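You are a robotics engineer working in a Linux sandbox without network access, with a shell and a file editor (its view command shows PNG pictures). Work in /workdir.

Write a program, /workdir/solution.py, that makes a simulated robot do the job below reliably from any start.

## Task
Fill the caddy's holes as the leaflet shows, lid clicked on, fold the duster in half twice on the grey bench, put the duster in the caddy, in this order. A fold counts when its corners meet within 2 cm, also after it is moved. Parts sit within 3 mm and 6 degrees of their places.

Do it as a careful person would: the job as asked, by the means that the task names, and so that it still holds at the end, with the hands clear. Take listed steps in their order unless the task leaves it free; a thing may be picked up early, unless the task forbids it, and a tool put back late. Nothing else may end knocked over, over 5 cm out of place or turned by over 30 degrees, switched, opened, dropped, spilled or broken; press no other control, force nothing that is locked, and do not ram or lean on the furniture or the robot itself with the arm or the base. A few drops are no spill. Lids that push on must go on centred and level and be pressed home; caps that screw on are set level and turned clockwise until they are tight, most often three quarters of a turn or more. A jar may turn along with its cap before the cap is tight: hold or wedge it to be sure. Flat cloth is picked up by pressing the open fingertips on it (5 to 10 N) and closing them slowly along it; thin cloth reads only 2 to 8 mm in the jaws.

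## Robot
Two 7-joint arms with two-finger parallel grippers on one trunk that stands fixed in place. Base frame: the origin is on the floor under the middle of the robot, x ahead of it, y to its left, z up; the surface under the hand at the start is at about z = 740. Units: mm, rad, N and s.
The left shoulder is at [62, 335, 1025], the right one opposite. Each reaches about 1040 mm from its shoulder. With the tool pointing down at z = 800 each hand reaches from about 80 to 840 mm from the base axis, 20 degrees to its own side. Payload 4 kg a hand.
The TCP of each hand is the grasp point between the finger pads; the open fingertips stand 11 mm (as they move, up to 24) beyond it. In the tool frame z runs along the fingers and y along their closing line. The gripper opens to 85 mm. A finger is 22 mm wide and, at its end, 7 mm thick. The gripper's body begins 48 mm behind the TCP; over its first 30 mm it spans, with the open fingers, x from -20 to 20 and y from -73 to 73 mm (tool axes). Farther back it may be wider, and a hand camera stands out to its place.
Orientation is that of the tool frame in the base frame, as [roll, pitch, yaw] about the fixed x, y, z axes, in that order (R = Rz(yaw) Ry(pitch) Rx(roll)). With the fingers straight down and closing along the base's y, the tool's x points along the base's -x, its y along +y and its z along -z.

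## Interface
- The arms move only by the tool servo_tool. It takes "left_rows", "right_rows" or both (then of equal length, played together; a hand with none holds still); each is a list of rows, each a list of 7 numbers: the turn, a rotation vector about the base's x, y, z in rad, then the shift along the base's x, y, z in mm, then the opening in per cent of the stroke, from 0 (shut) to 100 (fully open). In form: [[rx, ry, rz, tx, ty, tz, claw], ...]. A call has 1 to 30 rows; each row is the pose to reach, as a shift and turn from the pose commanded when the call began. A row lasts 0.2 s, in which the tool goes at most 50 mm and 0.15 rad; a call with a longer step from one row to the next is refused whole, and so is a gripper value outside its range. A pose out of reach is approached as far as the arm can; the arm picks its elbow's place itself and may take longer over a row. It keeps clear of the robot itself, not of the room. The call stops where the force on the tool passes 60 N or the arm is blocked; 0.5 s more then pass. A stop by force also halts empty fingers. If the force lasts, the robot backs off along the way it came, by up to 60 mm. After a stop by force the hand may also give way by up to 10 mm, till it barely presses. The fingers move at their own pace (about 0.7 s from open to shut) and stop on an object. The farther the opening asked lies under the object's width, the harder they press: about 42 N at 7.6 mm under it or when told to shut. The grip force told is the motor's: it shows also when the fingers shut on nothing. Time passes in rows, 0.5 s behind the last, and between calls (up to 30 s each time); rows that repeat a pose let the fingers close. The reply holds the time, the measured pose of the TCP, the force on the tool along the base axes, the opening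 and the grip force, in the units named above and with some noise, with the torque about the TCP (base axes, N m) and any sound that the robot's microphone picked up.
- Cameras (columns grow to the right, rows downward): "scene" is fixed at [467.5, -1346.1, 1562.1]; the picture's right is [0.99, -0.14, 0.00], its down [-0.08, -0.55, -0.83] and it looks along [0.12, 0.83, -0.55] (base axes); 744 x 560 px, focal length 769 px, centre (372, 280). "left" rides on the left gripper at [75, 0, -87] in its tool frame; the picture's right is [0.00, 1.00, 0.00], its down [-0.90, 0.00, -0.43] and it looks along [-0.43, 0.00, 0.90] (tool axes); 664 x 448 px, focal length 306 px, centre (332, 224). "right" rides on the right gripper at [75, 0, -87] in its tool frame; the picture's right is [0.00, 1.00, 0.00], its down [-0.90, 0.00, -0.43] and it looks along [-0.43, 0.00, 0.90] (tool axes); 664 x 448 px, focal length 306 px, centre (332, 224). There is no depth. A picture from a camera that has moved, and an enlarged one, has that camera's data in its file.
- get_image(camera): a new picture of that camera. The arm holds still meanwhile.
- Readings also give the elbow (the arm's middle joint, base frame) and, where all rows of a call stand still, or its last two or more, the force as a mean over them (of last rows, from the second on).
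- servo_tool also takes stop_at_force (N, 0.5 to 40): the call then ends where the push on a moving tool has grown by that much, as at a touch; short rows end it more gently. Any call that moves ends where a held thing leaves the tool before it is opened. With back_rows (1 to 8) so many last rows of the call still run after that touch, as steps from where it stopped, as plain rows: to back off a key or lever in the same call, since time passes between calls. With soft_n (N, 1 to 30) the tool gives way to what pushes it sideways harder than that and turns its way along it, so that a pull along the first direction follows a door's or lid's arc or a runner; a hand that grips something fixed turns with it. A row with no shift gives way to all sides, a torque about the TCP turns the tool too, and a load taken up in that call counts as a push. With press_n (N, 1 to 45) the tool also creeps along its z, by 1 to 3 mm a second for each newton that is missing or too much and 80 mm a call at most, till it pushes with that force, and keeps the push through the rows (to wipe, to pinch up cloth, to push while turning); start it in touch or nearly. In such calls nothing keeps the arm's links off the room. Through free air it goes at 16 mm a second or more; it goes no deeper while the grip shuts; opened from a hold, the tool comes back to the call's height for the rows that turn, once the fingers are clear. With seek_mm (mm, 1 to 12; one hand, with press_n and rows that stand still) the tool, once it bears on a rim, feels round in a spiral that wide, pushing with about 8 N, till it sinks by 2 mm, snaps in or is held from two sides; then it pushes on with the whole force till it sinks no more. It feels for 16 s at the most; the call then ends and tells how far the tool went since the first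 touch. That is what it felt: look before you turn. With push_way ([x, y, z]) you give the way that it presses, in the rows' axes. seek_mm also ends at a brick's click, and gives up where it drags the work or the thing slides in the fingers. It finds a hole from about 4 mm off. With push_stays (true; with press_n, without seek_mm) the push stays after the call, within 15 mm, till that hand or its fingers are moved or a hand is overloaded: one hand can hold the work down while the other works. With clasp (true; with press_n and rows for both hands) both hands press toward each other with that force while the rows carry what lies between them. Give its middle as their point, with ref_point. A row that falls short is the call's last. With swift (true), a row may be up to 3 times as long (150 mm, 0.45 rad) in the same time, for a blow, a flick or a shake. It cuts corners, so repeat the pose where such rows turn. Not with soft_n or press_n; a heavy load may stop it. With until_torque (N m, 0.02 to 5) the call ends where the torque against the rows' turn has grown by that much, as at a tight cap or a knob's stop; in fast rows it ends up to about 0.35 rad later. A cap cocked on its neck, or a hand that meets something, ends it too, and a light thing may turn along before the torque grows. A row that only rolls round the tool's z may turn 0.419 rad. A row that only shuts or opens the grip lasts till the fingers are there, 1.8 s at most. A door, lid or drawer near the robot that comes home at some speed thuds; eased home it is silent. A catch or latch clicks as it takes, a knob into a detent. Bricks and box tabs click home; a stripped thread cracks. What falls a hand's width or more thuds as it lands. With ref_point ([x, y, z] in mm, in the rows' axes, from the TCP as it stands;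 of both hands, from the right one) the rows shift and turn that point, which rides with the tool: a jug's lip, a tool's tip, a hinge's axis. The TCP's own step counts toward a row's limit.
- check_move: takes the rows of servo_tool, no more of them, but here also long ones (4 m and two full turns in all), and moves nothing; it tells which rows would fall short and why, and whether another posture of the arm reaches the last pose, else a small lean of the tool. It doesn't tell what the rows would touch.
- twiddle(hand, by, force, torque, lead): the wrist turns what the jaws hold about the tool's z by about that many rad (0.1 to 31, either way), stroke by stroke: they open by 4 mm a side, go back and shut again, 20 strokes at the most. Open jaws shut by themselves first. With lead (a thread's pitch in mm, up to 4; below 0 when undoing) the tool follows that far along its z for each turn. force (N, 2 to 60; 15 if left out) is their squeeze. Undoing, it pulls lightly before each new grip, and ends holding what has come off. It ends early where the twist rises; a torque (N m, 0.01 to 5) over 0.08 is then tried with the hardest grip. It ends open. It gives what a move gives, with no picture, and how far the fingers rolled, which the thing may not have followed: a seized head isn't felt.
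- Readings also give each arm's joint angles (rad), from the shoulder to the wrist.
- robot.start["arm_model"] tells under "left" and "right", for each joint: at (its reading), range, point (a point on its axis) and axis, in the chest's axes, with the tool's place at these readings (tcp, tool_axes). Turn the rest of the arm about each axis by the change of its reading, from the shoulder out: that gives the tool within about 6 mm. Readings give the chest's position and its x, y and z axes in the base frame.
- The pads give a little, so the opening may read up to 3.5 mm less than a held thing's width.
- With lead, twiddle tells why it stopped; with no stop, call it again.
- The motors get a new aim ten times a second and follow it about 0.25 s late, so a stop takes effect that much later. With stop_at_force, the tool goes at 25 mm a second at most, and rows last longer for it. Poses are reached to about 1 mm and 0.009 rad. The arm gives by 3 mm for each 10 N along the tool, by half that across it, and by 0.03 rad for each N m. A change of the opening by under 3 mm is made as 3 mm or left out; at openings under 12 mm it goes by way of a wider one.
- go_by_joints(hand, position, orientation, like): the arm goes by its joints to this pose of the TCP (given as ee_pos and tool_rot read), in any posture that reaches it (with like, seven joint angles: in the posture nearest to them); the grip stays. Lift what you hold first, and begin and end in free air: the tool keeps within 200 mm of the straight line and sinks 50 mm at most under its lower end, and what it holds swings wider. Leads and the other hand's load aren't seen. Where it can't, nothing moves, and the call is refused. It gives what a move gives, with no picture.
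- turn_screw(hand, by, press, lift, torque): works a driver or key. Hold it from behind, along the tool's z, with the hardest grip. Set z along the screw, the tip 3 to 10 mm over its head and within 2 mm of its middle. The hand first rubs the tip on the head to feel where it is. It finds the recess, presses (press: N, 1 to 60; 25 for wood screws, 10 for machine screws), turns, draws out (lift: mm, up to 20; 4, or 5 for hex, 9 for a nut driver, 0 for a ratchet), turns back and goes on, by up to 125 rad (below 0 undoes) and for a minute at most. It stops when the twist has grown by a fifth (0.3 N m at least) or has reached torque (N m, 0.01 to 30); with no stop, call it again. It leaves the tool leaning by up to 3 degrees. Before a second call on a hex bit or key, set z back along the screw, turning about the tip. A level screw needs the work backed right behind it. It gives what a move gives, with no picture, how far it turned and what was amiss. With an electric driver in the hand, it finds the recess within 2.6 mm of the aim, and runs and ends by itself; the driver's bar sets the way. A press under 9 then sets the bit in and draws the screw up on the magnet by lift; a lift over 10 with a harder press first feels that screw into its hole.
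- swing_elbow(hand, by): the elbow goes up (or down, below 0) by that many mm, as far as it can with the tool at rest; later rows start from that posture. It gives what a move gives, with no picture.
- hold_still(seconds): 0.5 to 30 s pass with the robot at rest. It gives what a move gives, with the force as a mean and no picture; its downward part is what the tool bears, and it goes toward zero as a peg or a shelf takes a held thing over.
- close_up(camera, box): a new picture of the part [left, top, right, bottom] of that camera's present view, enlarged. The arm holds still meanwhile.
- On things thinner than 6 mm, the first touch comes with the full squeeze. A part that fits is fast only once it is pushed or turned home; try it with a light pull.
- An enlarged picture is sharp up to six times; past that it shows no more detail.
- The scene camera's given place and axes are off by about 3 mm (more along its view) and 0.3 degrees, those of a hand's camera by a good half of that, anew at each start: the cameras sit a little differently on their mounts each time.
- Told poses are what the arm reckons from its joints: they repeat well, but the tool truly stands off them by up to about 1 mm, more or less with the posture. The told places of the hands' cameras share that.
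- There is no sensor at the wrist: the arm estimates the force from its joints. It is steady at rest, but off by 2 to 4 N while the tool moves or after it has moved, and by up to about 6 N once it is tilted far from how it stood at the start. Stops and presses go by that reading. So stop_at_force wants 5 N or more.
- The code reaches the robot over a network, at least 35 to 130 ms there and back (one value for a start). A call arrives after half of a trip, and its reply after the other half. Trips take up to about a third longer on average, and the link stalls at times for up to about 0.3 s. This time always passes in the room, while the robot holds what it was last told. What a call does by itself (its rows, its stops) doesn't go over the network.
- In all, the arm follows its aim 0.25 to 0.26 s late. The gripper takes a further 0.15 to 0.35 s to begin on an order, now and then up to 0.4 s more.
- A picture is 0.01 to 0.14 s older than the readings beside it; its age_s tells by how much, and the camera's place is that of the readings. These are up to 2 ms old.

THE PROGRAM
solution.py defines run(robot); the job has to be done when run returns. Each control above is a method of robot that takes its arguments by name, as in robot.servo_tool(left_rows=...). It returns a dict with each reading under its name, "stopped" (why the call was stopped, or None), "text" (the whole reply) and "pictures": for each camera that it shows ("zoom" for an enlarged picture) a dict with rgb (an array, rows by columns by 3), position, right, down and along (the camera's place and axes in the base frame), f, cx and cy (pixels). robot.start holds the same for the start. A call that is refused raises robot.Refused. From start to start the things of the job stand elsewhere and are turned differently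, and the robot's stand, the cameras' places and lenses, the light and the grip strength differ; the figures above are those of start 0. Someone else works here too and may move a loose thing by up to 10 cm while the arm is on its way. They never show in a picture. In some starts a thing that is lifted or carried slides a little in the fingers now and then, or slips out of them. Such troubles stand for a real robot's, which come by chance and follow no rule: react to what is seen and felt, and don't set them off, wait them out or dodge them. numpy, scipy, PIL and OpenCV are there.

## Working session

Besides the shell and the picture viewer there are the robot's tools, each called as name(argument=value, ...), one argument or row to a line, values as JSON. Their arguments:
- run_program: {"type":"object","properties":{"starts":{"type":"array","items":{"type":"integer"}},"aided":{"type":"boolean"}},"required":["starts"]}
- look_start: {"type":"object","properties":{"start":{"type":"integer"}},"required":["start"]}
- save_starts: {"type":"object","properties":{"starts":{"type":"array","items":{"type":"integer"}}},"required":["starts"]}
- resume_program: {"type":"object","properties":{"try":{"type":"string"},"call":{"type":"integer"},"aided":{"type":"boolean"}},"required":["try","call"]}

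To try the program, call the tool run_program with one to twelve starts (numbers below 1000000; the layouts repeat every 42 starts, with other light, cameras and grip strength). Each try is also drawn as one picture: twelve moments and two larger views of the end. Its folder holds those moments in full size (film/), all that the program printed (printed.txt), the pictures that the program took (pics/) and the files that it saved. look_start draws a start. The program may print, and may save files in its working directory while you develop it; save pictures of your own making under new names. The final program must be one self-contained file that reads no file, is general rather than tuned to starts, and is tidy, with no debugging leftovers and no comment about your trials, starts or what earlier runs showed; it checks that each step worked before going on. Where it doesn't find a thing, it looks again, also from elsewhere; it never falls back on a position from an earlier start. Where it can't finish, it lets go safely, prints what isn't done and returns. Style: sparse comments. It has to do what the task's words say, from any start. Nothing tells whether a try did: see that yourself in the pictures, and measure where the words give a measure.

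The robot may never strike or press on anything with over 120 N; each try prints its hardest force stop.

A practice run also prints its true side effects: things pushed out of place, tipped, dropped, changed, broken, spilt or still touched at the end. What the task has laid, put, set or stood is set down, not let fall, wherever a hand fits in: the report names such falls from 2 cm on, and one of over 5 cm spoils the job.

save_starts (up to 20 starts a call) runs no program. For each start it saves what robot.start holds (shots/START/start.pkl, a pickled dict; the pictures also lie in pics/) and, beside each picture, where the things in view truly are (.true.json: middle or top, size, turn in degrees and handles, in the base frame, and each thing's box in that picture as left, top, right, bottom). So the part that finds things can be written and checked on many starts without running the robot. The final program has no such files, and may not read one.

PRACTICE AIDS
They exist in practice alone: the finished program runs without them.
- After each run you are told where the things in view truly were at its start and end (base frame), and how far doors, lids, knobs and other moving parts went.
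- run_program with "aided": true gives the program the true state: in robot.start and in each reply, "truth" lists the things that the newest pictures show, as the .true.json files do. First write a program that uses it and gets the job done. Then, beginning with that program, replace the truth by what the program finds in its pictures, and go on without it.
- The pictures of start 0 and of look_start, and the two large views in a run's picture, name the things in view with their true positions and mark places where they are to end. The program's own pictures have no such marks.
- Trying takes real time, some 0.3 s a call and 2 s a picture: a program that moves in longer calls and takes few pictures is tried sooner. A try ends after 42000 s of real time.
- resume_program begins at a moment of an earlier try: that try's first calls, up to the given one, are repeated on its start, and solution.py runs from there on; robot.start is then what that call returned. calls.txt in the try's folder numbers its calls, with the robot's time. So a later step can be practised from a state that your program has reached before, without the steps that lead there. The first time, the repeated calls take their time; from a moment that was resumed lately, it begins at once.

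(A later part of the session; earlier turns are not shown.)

```bash
cd /workdir; cat src/g_brink.py
```

```text
PLATE_EDGE = 160.0
INSET = 14.0
OVERHANG = 16.0
DEPTH = 16.0
CORNER_OVERHANG = 26.0
CORNER_DEPTH = 26.0
QUARTER = np.array([0, 0, math.pi / 2])
FORWARD = np.array([1.0, 0.0])
Lane = collections.namedtuple("Lane", "cost y width tilt upright")


def rolled(axes, angle):
    """A tool orientation with its fingertips swung away from the robot."""
    return turn([0, -angle, 0]) @ axes


class Brink:
    """Work at the bench's front edge, where a finger gets under all layers of the cloth that stands out over it.

    A step is the forward shift and the height of the nearer fingertip from a hand's point, and the hand's tilt.
    """

    def __init__(self, hands):
        self.hands, self.place, self.rig = hands, hands.place, hands.rig
        bench = self.place.bench
        self.x = bench[0] - BENCH_HALF[0] + bench[1] * bench[2]
        self.upright, self.points, self.insets, self.misses = {}, {}, {}, 0
        self.wide, self.narrow = (cheapest(self.lanes(width)) for width in (CLOTH, HALF))
        self.lane = self.narrow

    def sight_rim(self, views):
        """Takes the edge's exact place from the light rim along it."""
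        xs, found = self.place.bench[0] - BENCH_HALF[0] + np.arange(-14, 20, 0.25), []
        for view in views:
            pixels = view.project(lattice(xs, np.arange(-200, 260, 10), [BENCH_Z]).reshape(len(xs), -1, 3))
            tones = sample(view.tones, pixels)[:, (sample(view.open, pixels) > 0.9).all(0)]
            if tones.shape[1] > 15:
                light = np.median(tones[..., 0] + tones[..., 2], 1)
                ridge = light[12:-12] - np.maximum(light[:-24], light[24:])
                found += [xs[12 + ridge.argmax()] - 3.5] * bool(ridge.max() > 0.08)
        if len(found) == len(views):
            self.x = np.mean(found)

    def pose(self, hand, step, width=2.0):
        forward, height, tilt = step
        if self.x < PLATE_EDGE + 85:  # the knuckle has to stay above the robot's plate
            floor = 35 * self.upright[hand][1, 2] ** 2 - 43.5
            tilt = min(tilt, max(0.4, (height - floor) / 50)) if width == STROKE else tilt
            height = max(height, floor + 50 * tilt)
        axes = rolled(self.upright[hand], tilt)
        tip = at(self.points[hand] + forward * FORWARD, BENCH_Z + height)
        return tip + width / 2 * rolled(np.eye(3), tilt)[:, 0] - fingertip(width) * axes[:, 2], axes

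    def effort(self, hand, point, upright, step):
        """The cost of a step for a hand that stands so at this point, and the balls that it fills."""
        self.points, self.upright = {hand: np.array(point)}, {hand: upright}
        pose = self.pose(hand, step)
        worst, balls = strain(hand, *pose), placed(hand_balls(70), *pose)
        return 50 * worst if worst > 1.1 else worst ** 4 + max(0, 15 - self.place.clearance(balls)) / 4, balls

    def lanes(self, width):
        """The places along the edge where both hands can take cloth of this width; cameras face inward where they fit."""
        for y, tilt in itertools.product(np.arange(-160, 241, 20), (0.5, 0.45, 0.4, 0.35)):
            room = self.place.room_on_bench(lattice(np.linspace(40, CLOTH - 10, 7), np.linspace(-width, width, 5) / 2) + [self.x, y]).min()
            cost = 12 * (0.5 - tilt) + abs(y) / 300 + (max(0, (35 if width == HALF else 15) - room) / 18) ** 2
            options = {hand: [] for hand in HANDS}
            for hand, wrist in itertools.product(HANDS, np.arange(-176, 600, 12)) if cost < 6 else ():
                tip = y + (width / 2 - INSET) * SIDE[hand]
                if abs(tip - wrist * SIDE[hand]) < 200:
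                    slant = math.asin((tip - wrist * SIDE[hand]) / (WRIST_TO_TCP + fingertip(2)))
                    upright = leaning(SIDE[hand] * math.copysign(math.pi / 2, 200 - width), (0, slant))
                    effort, balls = self.effort(hand, (self.x, tip), upright, (-7, 5, tilt))
                    options[hand] += [(effort + abs(slant) + 5 * slant ** 2, upright, balls)] * bool(effort < 4)
            for left, right in sorted(itertools.product(*options.values()), key=lambda pair: pair[0][0] + pair[1][0]):
                if gap(left[2], right[2]) > (14 if width == CLOTH else -5):
                    yield Lane(cost + left[0] + right[0], y, width, tilt, {"left": left[1], "right": right[1]})
                    break

    def splayed(self, span):
        """The upright stances in which the hands keep off each other with their fingertips so far apart."""
        return {hand: turn([-SIDE[hand] * max(0, 126 - span) / 500, 0, 0]) @ axes for hand, axes in self.lane.upright.items()}

    def pair_up(self, span=None):
        span = span or self.lane.width - 2 * INSET
        self.upright = self.splayed(span)
        self.points = {hand: np.array([self.x, self.lane.y + span / 2 * SIDE[hand]]) for hand in HANDS}

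    def go(self, *steps, width=0.0, speed=70):
        routes = {hand: [self.pose(hand, step, max(width, 2)) for step in steps] for hand in self.points}
        self.rig.reach(routes, dict.fromkeys(routes, width), speed)

    def easy(self, forward, height, tilt):
        """The step with the tilt nearest to this one that the arms reach with ease."""
        def cost(step):
            return abs(step[2] - tilt) + 2 * max(strain(hand, *self.pose(hand, step)) for hand in self.points) ** 6
        return min(((forward, height, other) for other in np.arange(-0.6, 0.61, 0.05)), key=cost)

    def face_to_face(self):
        """Brings the hands over the wide lane with their elbows out."""
        self.lane = self.wide
        self.pair_up()
        step = self.easy(40, 110, 0.2)
        self.hands.go({hand: (self.pose(hand, step)[0], tool_axes(-SIDE[hand])) for hand in HANDS}, 4)
        self.go(step, width=4, speed=185)
        for hand in HANDS:
            self.rig.unwind(hand, *self.pose(hand, step), plain_posture(hand, *self.pose(hand, step), 0.45))

    @contextlib.contextmanager
    def side_by_side(self):
        """Has the hands over the narrow lane with their wrists bent backward, which lets them tilt both ways there."""
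        rig, self.lane = self.rig, self.narrow
        apart = {hand: (at((430, 230 * SIDE[hand]), 960), leaning(SIDE[hand] * math.pi / 2, 0.15 * FORWARD)) for hand in HANDS}
        self.hands.go({hand: (pos, tool_axes(0.0)) for hand, (pos, _) in apart.items()}, 4)
        try:
            for hand, pose in apart.items():
                rig.unwind(hand, *pose, backhand_posture(hand, *pose, np.interp(self.x, (265, 365), (0.8, 0.55))))
            self.pair_up()
            self.go(self.easy(40, 110, 0.2), width=4, speed=185)
            yield
        finally:
            if rig.claw["left"] == 0:
                with contextlib.suppress(Failed):
                    self.pair_up()
                    self.go(self.easy(60, 120, 0.2), self.easy(200, 30, 0))
                rig.jaws(dict.fromkeys(HANDS, 40), 3)
            rig.follow({hand: [(at(rig.pos(hand), max(rig.pos(hand)[2], 860)), None), pose] for hand, pose in apart.items()})
            for (hand, (pos, _)), more in itertools.product(apart.items(), (0, 60, 120)):
                if rig.joints(hand)[5] < 0:
                    with contextlib.suppress(Failed):
                        rig.unwind(hand, pos + [more, more * SIDE[hand], more], tool_axes(0.0))

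    def draw(self, corners, inset, overhang, stretch=0.0):
        """Slides the cloth with the shut fingertips until these corners of it stand out over the edge."""
        rig, line = self.rig, corners["left"] - corners["right"]
        start = np.array([*np.mean(list(corners.values()), 0), wrap(bearing(line) - math.pi / 2), norm(line)])
        goal = np.array([self.x - overhang, self.lane.y, 0, np.clip(self.lane.width - 4, norm(line), norm(line) + stretch)])

        def poses(frame, height):
            spin, reach = turn(frame[2] * UP), frame[3] / 2 - 16
            return {hand: tip_pose(at(out_of(frame, (inset, reach * SIDE[hand])), BENCH_Z + height), spin @ rolled(axes, 0.15))
                    for hand, axes in self.splayed(2 * reach).items()}
        rig.reach({hand: [(at(rig.pos(hand), max(rig.pos(hand)[2], pos[2])), None), (pos, axes)]
                   for hand, (pos, axes) in poses(start, 45).items()}, dict.fromkeys(HANDS, 4))
        for height, speed in ((12, 80), (4, 14)):
            rig.follow({hand: [pose] for hand, pose in poses(start, height).items()}, speed=speed)
        rig.jaws(dict.fromkeys(HANDS, 4), **LIGHT_PRESS)
        sunk = {hand: rig.pos(hand)[2] - pos[2] for hand, (pos, _) in poses(start, 4).items()}
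        rows = [poses(start + t * (goal - start), 4) for t in [*eased(3 + int(norm((goal - start) * [1, 1, 250, 1]) / 9)), 1]]
        rig.play({hand: [(row[hand][0] + sunk[hand] * UP, row[hand][1], 4) for row in rows] for hand in HANDS}, **LIGHT_PRESS)
        self.hands.lift(HANDS, 40)

    def sight(self, hand, point, z, radius=70):
        return Outline([self.rig.peer(hand, at(point, z), radius)], point[:2], z, 300)

    def scoop(self, depth, path, tilt):
        """Raises the overhanging edge at the hands' points with the nearer fingers and shuts the others on it.

        The path gives the heights and the forward shifts of the place on the pads, so deep in the jaws, that meets the edge.
        """
        droop, rise = -path[0][0], path[0][-1]
        width = min(STROKE, (depth + droop + 4) / math.sin(tilt))
        forward, low = depth * math.sin(tilt), -depth * math.cos(tilt)
        self.go((forward - 22, 25, tilt), (forward - 14, low - droop / 2, tilt), (forward - 2, low - droop, tilt), width=width)
        rows = [((forward + np.interp(h, *path), low + h, tilt), width, width) for h in np.linspace(-droop, rise, 12)]
        (forward, height, _), count = rows[-1][0], int(width / 3.3)
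        for row in range(count + 3):
            asked, now = np.interp((row + 1, row - 0.5), (0, count), (width, 0))
            rows.append(((forward + max(0, 5 - now / 2), height + max(0, 3 - now / 4), tilt), max(now, 2), asked))
        for some in (rows[:12], rows[12:]):
            self.rig.play({hand: [(*self.pose(hand, step, now), asked) for step, now, asked in some] for hand in self.points})
        if max(map(self.rig.width, self.points)) > 8:
            self.rig.jaws(dict.fromkeys(self.points, 0), 4)
        note("scooped", list(map(self.rig.width, self.points)))
        if not all(0.5 < self.rig.width(hand) < 8 for hand in self.points):
            self.misses += 1
            self.go((forward + 6, height, tilt), width=30)
            self.go((-14, height - 10, tilt), (-20, height + 30, tilt), width=width)
            raise Failed("the duster's edge did not come into the jaws")
        self.misses = 0

    def overhang(self, outline, y):
        """The outermost point of the cloth in the way of a finger at y."""
        return np.array([outline.points[np.abs(outline.points[:, 1] - y) < 9, 0].min(initial=self.x + 30), y])

    def end_corners(self, x):
        return dict(zip(HANDS, corners_of(np.array([x, self.lane.y, math.pi]), self.lane.width - 4)))

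    def draw_back(self, inset, overhang=OVERHANG):
        """Slides overhanging cloth back onto the bench, pressing so far in from its edge."""
        self.draw({hand: corner[:2] for hand, corner in self.end_corners(self.x - overhang).items()}, inset, -35)

    def take_edge(self, corners, length, fold_side=None):
        """Draws two corners of the cloth out over the edge and takes them by their faces, keeping off the bulge of a fold."""
        self.insets = {hand: (40.0 if hand == fold_side else INSET + 2) + 5 * (self.misses % 3) for hand in HANDS}
        overhang = OVERHANG + (0, 5, 2)[self.misses % 3]
        try:
            for _ in range(2):
                self.draw(corners, 50, overhang, 35)
                cnote(self, "drawn")
                self.pair_up()
                self.go((-35, 25, self.lane.tilt), width=70, speed=120)
                for hand, corner in self.end_corners(self.x - overhang).items():
                    outline = self.sight(hand, corner, CLOTH_Z)
                    corners[hand] = outline.corner(corner, 40)
                    self.points[hand] = self.overhang(outline, corners[hand][1] - self.insets[hand] * SIDE[hand])
                note("near", self.x, *self.points.values())
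                if all(x < self.x - 9 for x, _ in self.points.values()) and norm(corners["left"] - corners["right"]) > self.lane.width - 16:
                    break
            else:
                raise Failed("the duster does not stand out flat over the edge")
            self.points = {hand: np.array([min(x, self.x - 11), y]) for hand, (x, y) in self.points.items()}
            span = self.points["left"][1] - self.points["right"][1]
            self.upright = self.splayed(span)
            self.scoop(DEPTH, ((-14, 0, 14, 18), (-2, 0, 1, 4)), self.lane.tilt)
        except Failed:
            self.draw_back(length - 60)
            raise
        self.pair_up(span)
        self.go((-5, 80, 0.3), (-20, 180, 0.05), (30, 155, 0), speed=90)
        self.hands.check_hold(HANDS)
        cnote(self, "high")

    def lay_on(self, length, leader):
        """Lays the held end of a strip on its other end, the leading hand's corner most exactly."""
        span, far = self.points["left"][1] - self.points["right"][1], np.array([self.x + length - 140, self.lane.y, 0])
        corners = {hand: self.sight(hand, corner, CLOTH_Z, 90).corner(corner, 55) for hand, corner in zip(HANDS[::-1], corners_of(far, HALF))}
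        note("far", *corners.values())
        side = corners[leader][1] - self.insets[leader] * SIDE[leader]
        self.points = {hand: np.array([corners[hand][0] - DEPTH - 11, side + (hand != leader) * span * SIDE[hand]]) for hand in HANDS}
        tilt = self.easy(25, 40, -0.6)[2]
        self.go(self.easy(-65, 110, -0.3), (-20, 55, tilt), (0, 20, tilt))
        dev_held(self.hands)
        self.hands.release(HANDS, FORWARD, DEPTH)

    def corner_stands(self, hand):
        """Where along the edge and how slanted a hand can take the corner of a packet, as (cost, hand, y, slant)."""
        for y, slant in lattice(self.narrow.y + np.arange(-160, 161, 20), np.arange(-4, 5) / 10):
            room = self.place.room_on_bench(lattice(self.x + np.array([135, 180]), [y])).min()
            effort = self.effort(hand, (self.x, y), leaning(-SIDE[hand] * math.pi / 2, (0, slant)), (10, 32, 0.5))[0]
            yield 2 * effort + 8 * abs(slant) + abs(y - self.narrow.y) / 200 + max(0, 130 - room) / 8, hand, y, slant

    def present(self, corner, y):
        """Turns the packet under the open fingertips until this corner of it stands out over the edge."""
        rig, hands = self.rig, self.hands
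        start = ahead(corner, -92)
        goal = np.array([self.x - CORNER_OVERHANG + 92, y, start[2] + wrap(math.pi - start[2])])
        hands.opening = STROKE
        plan = cheapest([hands.plan({hand: start + QUARTER}, {hand: goal + QUARTER}) for hand in HANDS])[1]
        if plan is None:
            raise Failed("no hand gets at the duster")
        (hand, (_, axes)), = plan.items()
        hands.go({**PARK, **hands.over(plan, 70)}, STROKE)
        hands.touch(plan, 4, LIGHT_PRESS)
        offset, turned = rig.pos(hand) - at(start, 0), goal + [45, 0, 0]
        rows = [start + t * (turned - start) for t in eased(30)] + [turned + t * (goal - turned) for t in [*eased(8), 1]]
        spins = [turn((row[2] - start[2]) * UP) for row in rows]
        rig.play({hand: [(at(row, 0) + spin @ offset, spin @ axes, STROKE) for row, spin in zip(rows, spins)]}, **LIGHT_PRESS)
        hands.lift([hand], 120)

    def take_corner(self, hand, y, slant):
        """Takes the overhanging corner of the packet, all layers of it, and lifts it until the packet hangs."""
        self.upright = {hand: leaning(-SIDE[hand] * math.pi / 2, (0, slant))}
        self.points = {hand: np.array([self.x - CORNER_OVERHANG, y])}
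        high = self.pose(hand, (30, 150, 0.5), STROKE)
        self.place.park(OTHER[hand])
        self.rig.unwind(hand, *high, plain_posture(hand, *high, 0.3))
        self.go((-15, 35, 0.5), width=STROKE, speed=120)
        outline = self.sight(hand, self.points[hand] + 20 * FORWARD, CLOTH_Z + 1, 90)
        near = outline.points[np.linalg.norm(outline.points - self.points[hand], axis=1) < 60]
        if abs(near[:, 0].min(initial=self.x) - self.x + CORNER_OVERHANG) > 12:
            raise Failed("the duster does not stand out over the edge")
        self.points[hand] = np.array([near[:, 0].min(), ((near @ [-1, 1]).max() - (near @ [-1, -1]).max()) / 2])
        note("corner", self.x, self.points[hand])
        self.scoop(CORNER_DEPTH, ((-16, 0, 20, 36), (-2, 0, 2, 9)), 0.5)
        dev_held(self.hands)
        self.points[hand][0] = self.x
        self.go((15, 80, 0.3), self.easy(70, 170, 0.1), self.easy(110, 270, 0), speed=90)
        self.hands.check_hold([hand])
```

```bash
cd /workdir; cat src/h_duster.py src/i_run.py
```

```text
DRAG = 65.0
OPENING = 62.0
Pass = collections.namedtuple("Pass", "cost spots start goal")


class Duster:
    """Spreads the duster, folds it and puts it away. An edge is a frame whose yaw points off the cloth."""

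    def __init__(self, place):
        self.place, self.rig, self.hands = place, place.rig, Hands(place)
        self.middle = place.heap.mean(0) if len(place.heap) else place.bench[:2] - [150, 0]
        place.heap = place.heap[:0]
        self.folds = self.scoops = self.tangles = self.setbacks = 0
        self.tried, self.released, self.balked = [], [], []
        self.hold, self.length, self.open_way = {}, CLOTH, 0.0
        self.brink = Brink(self.hands)
        self.square = np.array([max(self.brink.x + 30, 290) + HALF, self.brink.wide.y, 0.0])

    def lookout(self, hand, point):
        options = []
        for back, height in itertools.product(np.arange(-120, 500, 40), (440, 380)):
            camera = at(point + [-30, 170 * SIDE[hand]], BENCH_Z + height)
            camera[:2] -= back * unit((camera - SHOULDER[hand])[:2])
            sight = unit(at(point, BENCH_Z) - camera)
            axes = turn(np.cross(-UP, sight)) @ tool_axes(bearing(camera - SHOULDER[hand]) / 2, 0.2)
            pos = camera - axes @ CAMERA_AT
            options.append((abs(back) / 100 - height / 100 + 30 * max(strain(hand, pos, axes) - 0.7, 0), pos, axes))
        return cheapest(options)[1:]

    def seek(self):
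        place = self.place
        for middle in [place.bench[:2] + [x, y] for x in (-200, 20) for y in (0, 380, -380)]:
            with contextlib.suppress(Failed):
                return Outline([place.overlook(middle)], middle)
        raise Failed("the duster was not found")

    def level(self):
        return float(self.place.ground(self.middle)) + CLOTH_Z - BENCH_Z

    def look(self):
        """The duster's outline in two wide views and in two close ones."""
        for _ in range(3):
            aim = self.middle
            self.hands.go({hand: self.lookout(hand, aim) for hand in HANDS}, STROKE)
            try:
                outline = Outline([self.place.picture(hand) for hand in HANDS], aim)
            except Failed:
                outline = self.seek()
            self.middle = outline.middle
            if outline.whole and norm(outline.middle - aim) < 70 or norm(outline.middle - aim) < 20:
                break
        self.brink.sight_rim(outline.views)
        radius, z = np.linalg.norm(outline.points - self.middle, axis=1).max() + 15, self.level()
        close = Outline([self.rig.peer(hand, at(self.middle, z), radius) for hand in HANDS], self.middle, z)
        cnote(self, "LOOK %d area %.2f" % (self.folds, close.area / CLOTH ** 2))
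        return outline, close

    def doubt(self, tip):
        return tip.doubt + 0.7 * sum(norm(tip.point - spot) < 55 for spot in self.tried)

    def edge_passes(self, outline):
        """Ways to take the duster by what may be neighbouring corners and lay it out."""
        for first, second in itertools.permutations(outline.tips(), 2):
            chord = norm(second.point - first.point)
            start = at((first.point + second.point) / 2, bearing(second.point - first.point) - math.pi / 2)
            beyond = into(start, outline.points)[0]
            if chord < 160 or beyond.max() > 30 - beyond.min():
                continue
            skew = abs(wrap(first.outward - start[2] + math.pi / 4)) + abs(wrap(second.outward - start[2] - math.pi / 4))
            again = sum(any(norm(tip.point - spot) < 80 for spot in self.released) for tip in (first, second))
            cost = self.doubt(first) + self.doubt(second) + 0.4 * skew + max(0, 280 - chord) / 22 + beyond.max() / 50
            cost += 4 * (chord > CLOTH + 15) + 7 * (again == 2) + 2.5 * again * (outline.area > 0.52 * CLOTH ** 2)
            for hands, flip in ((HANDS[::-1], 0), (HANDS, math.pi)):
                yaw = wrap(start[2] + flip)
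                spots = {hand: corner_spot(tip, start[2]) for hand, tip in zip(hands, (first, second))}
                if abs(yaw) < 1.9:
                    yield Pass(cost + 0.1 * yaw ** 2, spots, at(start, yaw), ahead(self.square, HALF - 65))

    def choose(self, passes, weight=0.25):
        """The cheapest of these passes that the hands can make, with its plan in place of its spots."""
        best = Pass(math.inf, None, None, None)
        for one in sorted(passes, key=lambda one: one.cost):
            if one.cost < best.cost:
                effort, plan = self.hands.plan(one.spots, {hand: moved(spot, one.start, one.goal) for hand, spot in one.spots.items()})
                balks = sum(norm(one.spots[hand][:2] - spot[:2]) < 45 for hand, spot in self.balked if hand in one.spots)
                best = cheapest([best, one._replace(cost=one.cost + weight * effort + balks, spots=plan)])
        return best

    def take(self, chosen, slack):
        """Pinches the duster up, drawing the hands together by slack."""
        hands, plan = self.hands, chosen.spots
        if plan is None:
            raise Failed("no hand gets at the duster")
        note("PASS", "".join(h[0] for h in plan), chosen.cost, 0, [tipinfo(self.rig, s[0]) for s in plan.values()], "|", chosen.start, chosen.goal)
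        self.tried = self.tried[-4:] + [spot[:2] for spot, _ in plan.values()]
        self.balked += [(hand, spot) for hand, (spot, _) in plan.items()]
        hands.go({**PARK, **hands.over(plan, 70)}, hands.opening)
        middle = np.mean([spot[:2] for spot, _ in plan.values()], 0)
        hands.pinch(plan, {hand: slack * unit(middle - spot[:2]) for hand, (spot, _) in plan.items()})
        cnote(self, "lifted")
        self.balked = []
        self.hold = {hand: moved(at(hands.tip(hand), spot[2]), chosen.start, np.zeros(3)) for hand, (spot, _) in plan.items()}

    def stops(self, frame, *steps):
        """The stops for the held edge at these distances ahead of a frame and heights."""
        return [(height, {hand: moved(spot, np.zeros(3), ahead(frame, by)) for hand, spot in self.hold.items()}) for by, height in steps]

    def hoist(self, start, goal, first=1.0):
        """Lifts the held cloth clear and brings it to the goal, turning it nearer to there where room is short."""
        top, shares = self.length + 35, ((0, first), (0.25, 1), (0.5, 1), (0.75, 1), (1, 1))
        turns = [start + at(shift, 0) for shift in ((0, 0), (goal - start) / 2, self.square - start, goal - start)]
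        self.hands.sweep([[self.stops(one + t * (goal - one), (0, share * top))[0] for t, share in shares] for one in turns])

    def trails(self, edge, span):
        """Lists of stops that lay the held edge down, with the hands so far apart, or else aside and closer."""
        line = self.hold["left"][:2] - self.hold["right"][:2]
        steps = (-self.length - DRAG, self.length + 8), (-0.86 * self.length - 0.3 * DRAG, 0.86 * self.length), (-22, 45), (0, 32)
        for width, aside in itertools.product((span, min(span, 260), min(span, 200)), (0, 40, -40)):
            wider = turn(edge[2] * UP) @ at((width - norm(line)) / 2 * unit(line), 0)
            yield [(height, {hand: spot + SIDE[hand] * wider for hand, spot in spots.items()})
                   for height, spots in self.stops(edge + [0, aside, 0], *steps)]

    def lay_out(self, outline):
        """Takes the duster up by its likeliest corners, takes up the slack between them and trails it onto the bench."""
        hands = self.hands
        hands.opening, self.length = OPENING, CLOTH - OPENING - 8
        chosen = self.choose(self.edge_passes(outline))
        self.tangles = self.tangles + 1 if outline.area < 0.42 * CLOTH ** 2 else 0
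        if chosen.cost > 18 or self.tangles % 6 == 5:
            return self.fetch(outline)
        self.take(chosen, 6)
        self.released = []
        self.hoist(at((chosen.start[:2] + self.middle) / 2, chosen.start[2]), ahead(chosen.goal, -self.length - DRAG), 0.6)
        span = hands.stretch(380)
        note("span", span)
        hands.sweep(self.trails(chosen.goal, span), 100)
        self.set_down(chosen.goal)

    def set_down(self, edge):
        self.middle, self.tried = self.square[:2], []
        self.released = [self.hands.tip(hand)[:2] for hand in self.hold]
        self.hands.release(self.hold, way(edge[2]), 10)

    def corner_passes(self, outline):
        for tip, hand, edge, side in itertools.product(outline.tips(), HANDS, (-1, 1), (-1, 1)):
            swing = wrap(self.square[2] + side * math.pi / 2 - tip.outward)
            goal = ahead(at(self.square, tip.outward + swing), HALF - 10)
            cost = self.doubt(tip) + 0.1 * swing ** 2 + max(0, 50 - self.place.room_on_bench(ahead(goal, -380))) / 40
            yield Pass(cost, {hand: corner_spot(tip, tip.outward + edge)}, at(tip.point - 42 * way(tip.outward), tip.outward), goal)

    def fetch(self, outline):
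        """Lifts the duster by one corner and trails it to where both hands get at it."""
        self.hands.opening, self.length = OPENING, 380.0
        chosen = self.choose(self.corner_passes(outline))
        self.take(chosen, 0)
        self.hoist(at((chosen.start[:2] + self.middle) / 2, chosen.start[2]), ahead(chosen.goal, -330))
        self.hands.sweep([self.stops(chosen.goal, (-320, 340), (-22, 45), (0, 32))], 100)
        self.set_down(chosen.goal)

    def near_corners(self, outline):
        """The corners of an edge that lies straight and flat along the bench's front, if there is one."""
        for left, right in itertools.permutations(outline.tips(), 2):
            line = left.point - right.point
            skew = abs(wrap(left.outward - bearing(line) - math.pi / 4)) + abs(wrap(right.outward - bearing(line) - 3 * math.pi / 4))
            if abs(wrap(bearing(line) - math.pi / 2)) < 0.35 and -34 < norm(line) - CLOTH < 11 and skew < 0.6:
                note("near edge", norm(line), left.doubt, right.doubt, skew, tipinfo(self.rig, left.point), tipinfo(self.rig, right.point))
                if max(left.doubt, right.doubt) < 2.2 and norm((left.point + right.point) / 2 - ahead(self.square, -HALF)[:2]) < 120:
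                    return {"left": left.point, "right": right.point}
        return None

    def side_edges(self):
        """Places for the open edge of the doubled duster that leave one end of it to the bench's front, with their costs."""
        brink = self.brink
        for back, aside, yaw, side, flip in itertools.product((15, 60), (-60, 0, 60, 120), (-0.25, 0, 0.25), (1, -1), (1, -1)):
            strip = ahead(np.array([brink.x + back + 100 * abs(yaw), brink.narrow.y + aside, yaw]), HALF)
            edge = ahead(strip + [0, 0, side * math.pi / 2], HALF / 2)
            held = at(edge, yaw + flip * side * math.pi / 2)
            room = self.place.room_on_bench(out_of(edge, lattice(np.linspace(-HALF, 65, 4), np.linspace(-HALF, HALF, 5)))).min()
            cost = back / 200 + abs(aside) / 200 + 3 * abs(yaw) + (max(0, 14 - room) / 14) ** 2
            for height, spots in self.stops(held, (55 * flip, self.length + 10), (-190 * flip, 180), (0, 20)) if cost < 4 else ():
                poses = {hand: carrying(hand, spot, height) for hand, spot in spots.items()}
                cost += sum(effort / 2 + max(0, 10 - self.place.clearance(posed_arm(hand, *pose, 26))) / 4 for hand, (effort, pose) in poses.items())
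            yield cost + 9 * (room < -14), edge, held, flip

    def fold(self, corners):
        """Hangs the duster by its near corners, trails the lower half onto the bench and lays the held corners on the others."""
        hands, brink = self.hands, self.brink
        brink.face_to_face()
        self.middle, self.released = np.array([brink.x + 130, brink.wide.y]), []
        brink.take_edge(corners, 200)
        start, self.length = at((hands.tip("left") + hands.tip("right")) / 2, 0), CLOTH - DEPTH
        self.hold = {hand: np.array([0, hands.span() / 2, -math.pi / 2]) * SIDE[hand] for hand in HANDS}
        edge, held, flip = cheapest(self.side_edges())[1:]
        note("X fold", edge, flip)
        self.hoist(ahead(start, 60), ahead(held, 55 * flip))
        cnote(self, "hang")
        steps = (55, self.length + 10), (25, self.length - 40), (-130, 200), (-182, 180), (-170, 132)
        hands.sweep([self.stops(held, *[(by * flip, height) for by, height in steps])], 90)
        self.middle, forward = ahead(edge, -HALF / 2)[:2], way(edge[2])
        cnote(self, "trailed")
        ends = [brink.sight(hand, corner, CLOTH_Z, 90).corner(corner, 60) for hand, corner in zip(HANDS[::-flip], corners_of(edge, CLOTH))]
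        note("far", *ends, norm(ends[1] - ends[0]))
        held = at(np.mean(ends, 0), held[2] + wrap(bearing(ends[1] - ends[0]) - math.pi / 2 - edge[2]))
        steps = (-105, 108), (-55, 58), (-DEPTH - 3, 9)
        hands.sweep([self.stops(held, *[(by * flip, height) for by, height in steps])], 70, -0.3 * forward)
        self.folds, self.open_way = 1, edge[2]
        dev_held(hands)
        hands.release(HANDS, forward, DEPTH)

    def fold_again(self, corners, length):
        open_side = nearer_hand(way(self.open_way))
        with self.brink.side_by_side():
            self.middle = np.array([self.brink.x + 110, self.brink.narrow.y])
            self.brink.take_edge(corners, length, OTHER[open_side])
            self.brink.lay_on(length, open_side)
            self.folds, self.open_way = 2, SIDE[open_side] * math.pi / 4

    def tray_routes(self, stands):
        """Ways to trail the hanging packet over a wall into the tray, as (cost, stand, direction, poses)."""
        tray = out_of(self.place.caddy, TRAY_MIDDLE)
        steps = [(-190, 270, 0), (-190, 228, 0), (-140, 200, 0), (-60, 125, -0.1), (35, 50, -0.3), (102 - CORNER_DEPTH, 18, -0.4)]
        for stand, quarter, face in itertools.product(stands, (0.5, 1.5, 2.5, 3.5), (0, math.pi)):
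            cost, hand, _, slant = stand
            upright = turn(face * UP) @ leaning(-SIDE[hand] * math.pi / 2, (0, slant))
            yaw, poses = self.place.caddy[2] + quarter * math.pi / 2, []
            for forward, height, wanted in steps:
                tip, options = at(tray + forward * way(yaw), CADDY_FLOOR + height), []
                for tilt in np.arange(-0.5, 0.51, 0.1):
                    axes = turn(yaw * UP) @ rolled(upright, tilt)
                    pos = tip - fingertip(2) * axes[:, 2]
                    effort = max(strain(hand, pos + at(more * way(yaw), more), axes) for more in (0, 35))
                    options.append((abs(tilt - wanted) + 2 * effort ** 6, pos, axes))
                more, *pose = cheapest(options)
                cost += more / 2 + max(0, 12 - self.place.clearance(posed_arm(hand, *pose, 26))) / 3
                poses.append(tuple(pose))
            hem = out_of(at(tray, yaw), lattice((-210,), (-80, 0, 80), (TRAY_TOP + 10, TRAY_TOP + 150)))
            cost += max(0, 15 - self.place.leaflet_distance(hem).min()) / 5
            yield cost + 4.5 * (face == 0) + 3 * (quarter < 2), stand, way(yaw), poses

    def stow(self, corner):
        """Takes the folded duster by its open corner and lays it in the tray."""
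        place, brink, rig = self.place, self.brink, self.rig
        place.seek_caddy()
        stand, direction, poses = cheapest(self.tray_routes([cheapest(brink.corner_stands(hand)) for hand in HANDS]))[1:]
        hand, y, slant = stand[1:]
        note("X stow", hand, slant, direction, poses[0][1][:2, 1] @ direction, y, stand[0], wrap(bearing(direction) - place.caddy[2]))
        brink.present(corner, y)
        self.middle, self.open_way = np.array([brink.x + 80, y]), math.pi
        cnote(self, "drawn")
        brink.take_corner(hand, y, slant)
        self.folds = 0
        cnote(self, "hang")
        zoom_scene(rig, self.hands.tip(hand) - 90 * UP, 130)
        below = (self.hands.tip(hand) + lattice((0,), (-50, 0, 50), (-170, -110, -50)) - rig.pos(hand)) @ rig.axes(hand)
        for _ in range(3):
            place.travel(hand, *poses[0], load=np.c_[below, np.full(len(below), 25)])
            planned = place.caddy
            if not place.find_caddy([place.picture(hand)]):
                place.find_caddy([place.picture("scene")])
            if norm((place.caddy - planned)[:2]) < 6:
                break
            direction, poses = cheapest(self.tray_routes([stand]))[2:]
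        self.middle = out_of(place.caddy, TRAY_MIDDLE)
        rig.follow({hand: poses[1:]}, speed=70)
        zoom_scene(rig, at(self.middle, 760), 130)
        self.hands.release([hand], direction, CORNER_DEPTH - 10, 10)
        self.folds, self.open_way = 2, bearing(direction)
        place.unwind(hand)

    def corners_meet(self, corner):
        """Looks closely, and twice if in doubt, whether the layers' corners lie together."""
        z, aim, gaps = self.level(), ahead(corner, -17), []
        for slant in (0.55, 0.25):
            with contextlib.suppress(Failed):
                self.place.overlook(aim, 230, slant=-slant * way(corner[2]))
            gaps.append(corner_gap(self.rig.peer(nearer_hand(aim), at(aim, z), 55), corner, z))
            dev_gap(self, corner, z, gaps[-1])
            if np.mean(gaps) < 19:
                return True
        return False

    def is_neat(self, outline, size, corners):
        """Whether the duster has the shape that its folds should give it, with its corners together."""
        if self.folds == 0 or np.abs(size - 1.025 * np.array([CLOTH / self.folds, HALF])).max() > 9.5:
            return False
        return outline.area > 0.915 * size.prod() and all(map(self.corners_meet, corners))

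    def advance(self):
        """Looks at the duster and takes it one step on, or back if the last one went wrong; tells whether it is put away."""
        wide, close = self.look()
        frame, size = close.box(0.0)
        in_tray = self.place.ground(frame) != BENCH_Z
        corners = [at(out_of(frame, size / 2 * signs), frame[2] + bearing(signs)) for signs in lattice((-1, 1), (-1, 1))]
        corners.sort(key=lambda corner: abs(wrap(corner[2] - self.open_way)))
        loose, closed = corners[:3 - self.folds], corners[3 - self.folds:]
        dev_neat(self, close, frame, size)
        if self.folds == 0 and not in_tray:
            near = self.near_corners(wide) if self.scoops < 3 else None
            self.scoops = self.scoops + 1 if near else 0
            if near:
                self.fold(near)
            else:
                self.lay_out(wide)
        elif self.setbacks > 4 or not self.is_neat(close, size, loose):
            note("NOT NEAT")
            self.folds, self.tried = 0, [] if in_tray else 2 * [corner[:2] for corner in closed]
            (self.fetch if in_tray else self.lay_out)(wide)
        elif self.folds == 1:
            near = corners_of(ahead(frame + [0, 0, math.pi], size[0] / 2), size[1])
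            self.fold_again({hand: close.corner(corner, 60) for hand, corner in zip(HANDS, near)}, size[0])
        elif not in_tray:
            self.stow(at(close.corner(loose[0], 40), loose[0][2]))
        else:
            return True
        return False

    def put_away(self):
        for _ in range(40):
            try:
                if self.advance():
                    return
                self.setbacks = 0
            except Failed as trouble:
                print(f"{trouble}; trying again")
                dev_trouble(self, trouble)
                self.setbacks += 1
                self.hands.let_go(self.square[:2])
        raise Failed("the duster could not be folded and put away")
def stand_clear(place):
    """Sets down what the hands still hold and parks them."""
    rig = place.rig
    for hand in HANDS:
        with contextlib.suppress(Failed):
            if rig.width(hand) > rig.claw[hand] + 4:
                rig.move(hand, at(rig.pos(hand), BENCH_Z + 20), speed=25, stop_at_force=8)
                rig.jaws({hand: min(rig.width(hand) + 12, STROKE)}, 3)
                rig.shift(hand, 90 * UP)
            place.park(hand)


def run(robot):
    place = Workplace(Rig(robot))
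    filler, duster_is_away = Filler(place), False
    try:
        place.find_parts(place.survey())
        filler.fill()
        stand_clear(place)
        dev_filled(place)
        Duster(place).put_away()
        duster_is_away = True
        filler.fill()
    except Failed as trouble:
        print(f"Stopping: {trouble}.")
    finally:
        stand_clear(place)
    for name in PARTS:
        if name not in filler.fitted:
            print(f"Not done: the {name} is not in its place.")
    if not duster_is_away:
        print("Not done: the duster does not lie folded twice in the caddy.")
```

```bash
cd /workdir; for s in 100 101 104 105 108; do tar xf keep/086_$s.tar; echo == $s; ls runs/086_start$s/pics | wc -l; cat runs/086_start$s/printed.txt | uniq -c; done; df -h . | tail -1
```

```text
== 100
494
      1 the duster is not in the jaws; trying again
      1 the jaws jammed on the duster; trying again
      1 the duster is not in the jaws; trying again
      7 the jaws jammed on the duster; trying again
      1 the duster does not stand out flat over the edge; trying again
      1 Stopping: the duster could not be folded and put away.
      1 Not done: the duster does not lie folded twice in the caddy.
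== 101
544
      1 the load left the fingers; trying again
      3 the jaws jammed on the duster; trying again
      1 Stopping: the duster could not be folded and put away.
      1 Not done: the duster does not lie folded twice in the caddy.
== 104
532
      1 the load left the fingers; trying again
      4 the jaws jammed on the duster; trying again
      2 the duster's edge did not come into the jaws; trying again
      1 Stopping: the duster could not be folded and put away.
      1 Not done: the duster does not lie folded twice in the caddy.
== 105
582
      9 the duster does not stand out flat over the edge; trying again
      4 the duster's corner is not where it should be; trying again
      4 the duster does not stand out flat over the edge; trying again
      1 the duster's corner is not where it should be; trying again
      2 the duster does not stand out flat over the edge; trying again
      3 the duster's corner is not where it should be; trying again
      2 the duster does not stand out flat over the edge; trying again
      1 the duster's corner is not where it should be; trying again
      1 the duster does not stand out flat over the edge; trying again
      1 Stopping: the duster could not be folded and put away.
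      1 Not done: the duster does not lie folded twice in the caddy.
== 108
54
      1 the can is not where it was; trying again
      1 Stopping: the can was not found.
      1 Not done: the can is not in its place.
      1 Not done: the lid is not in its place.
      1 Not done: the stick is not in its place.
      1 Not done: the bar is not in its place.
      1 Not done: the brush is not in its place.
      1 Not done: the duster does not lie folded twice in the caddy.
/dev/vda        252G  4.3G   77G   6% /
```

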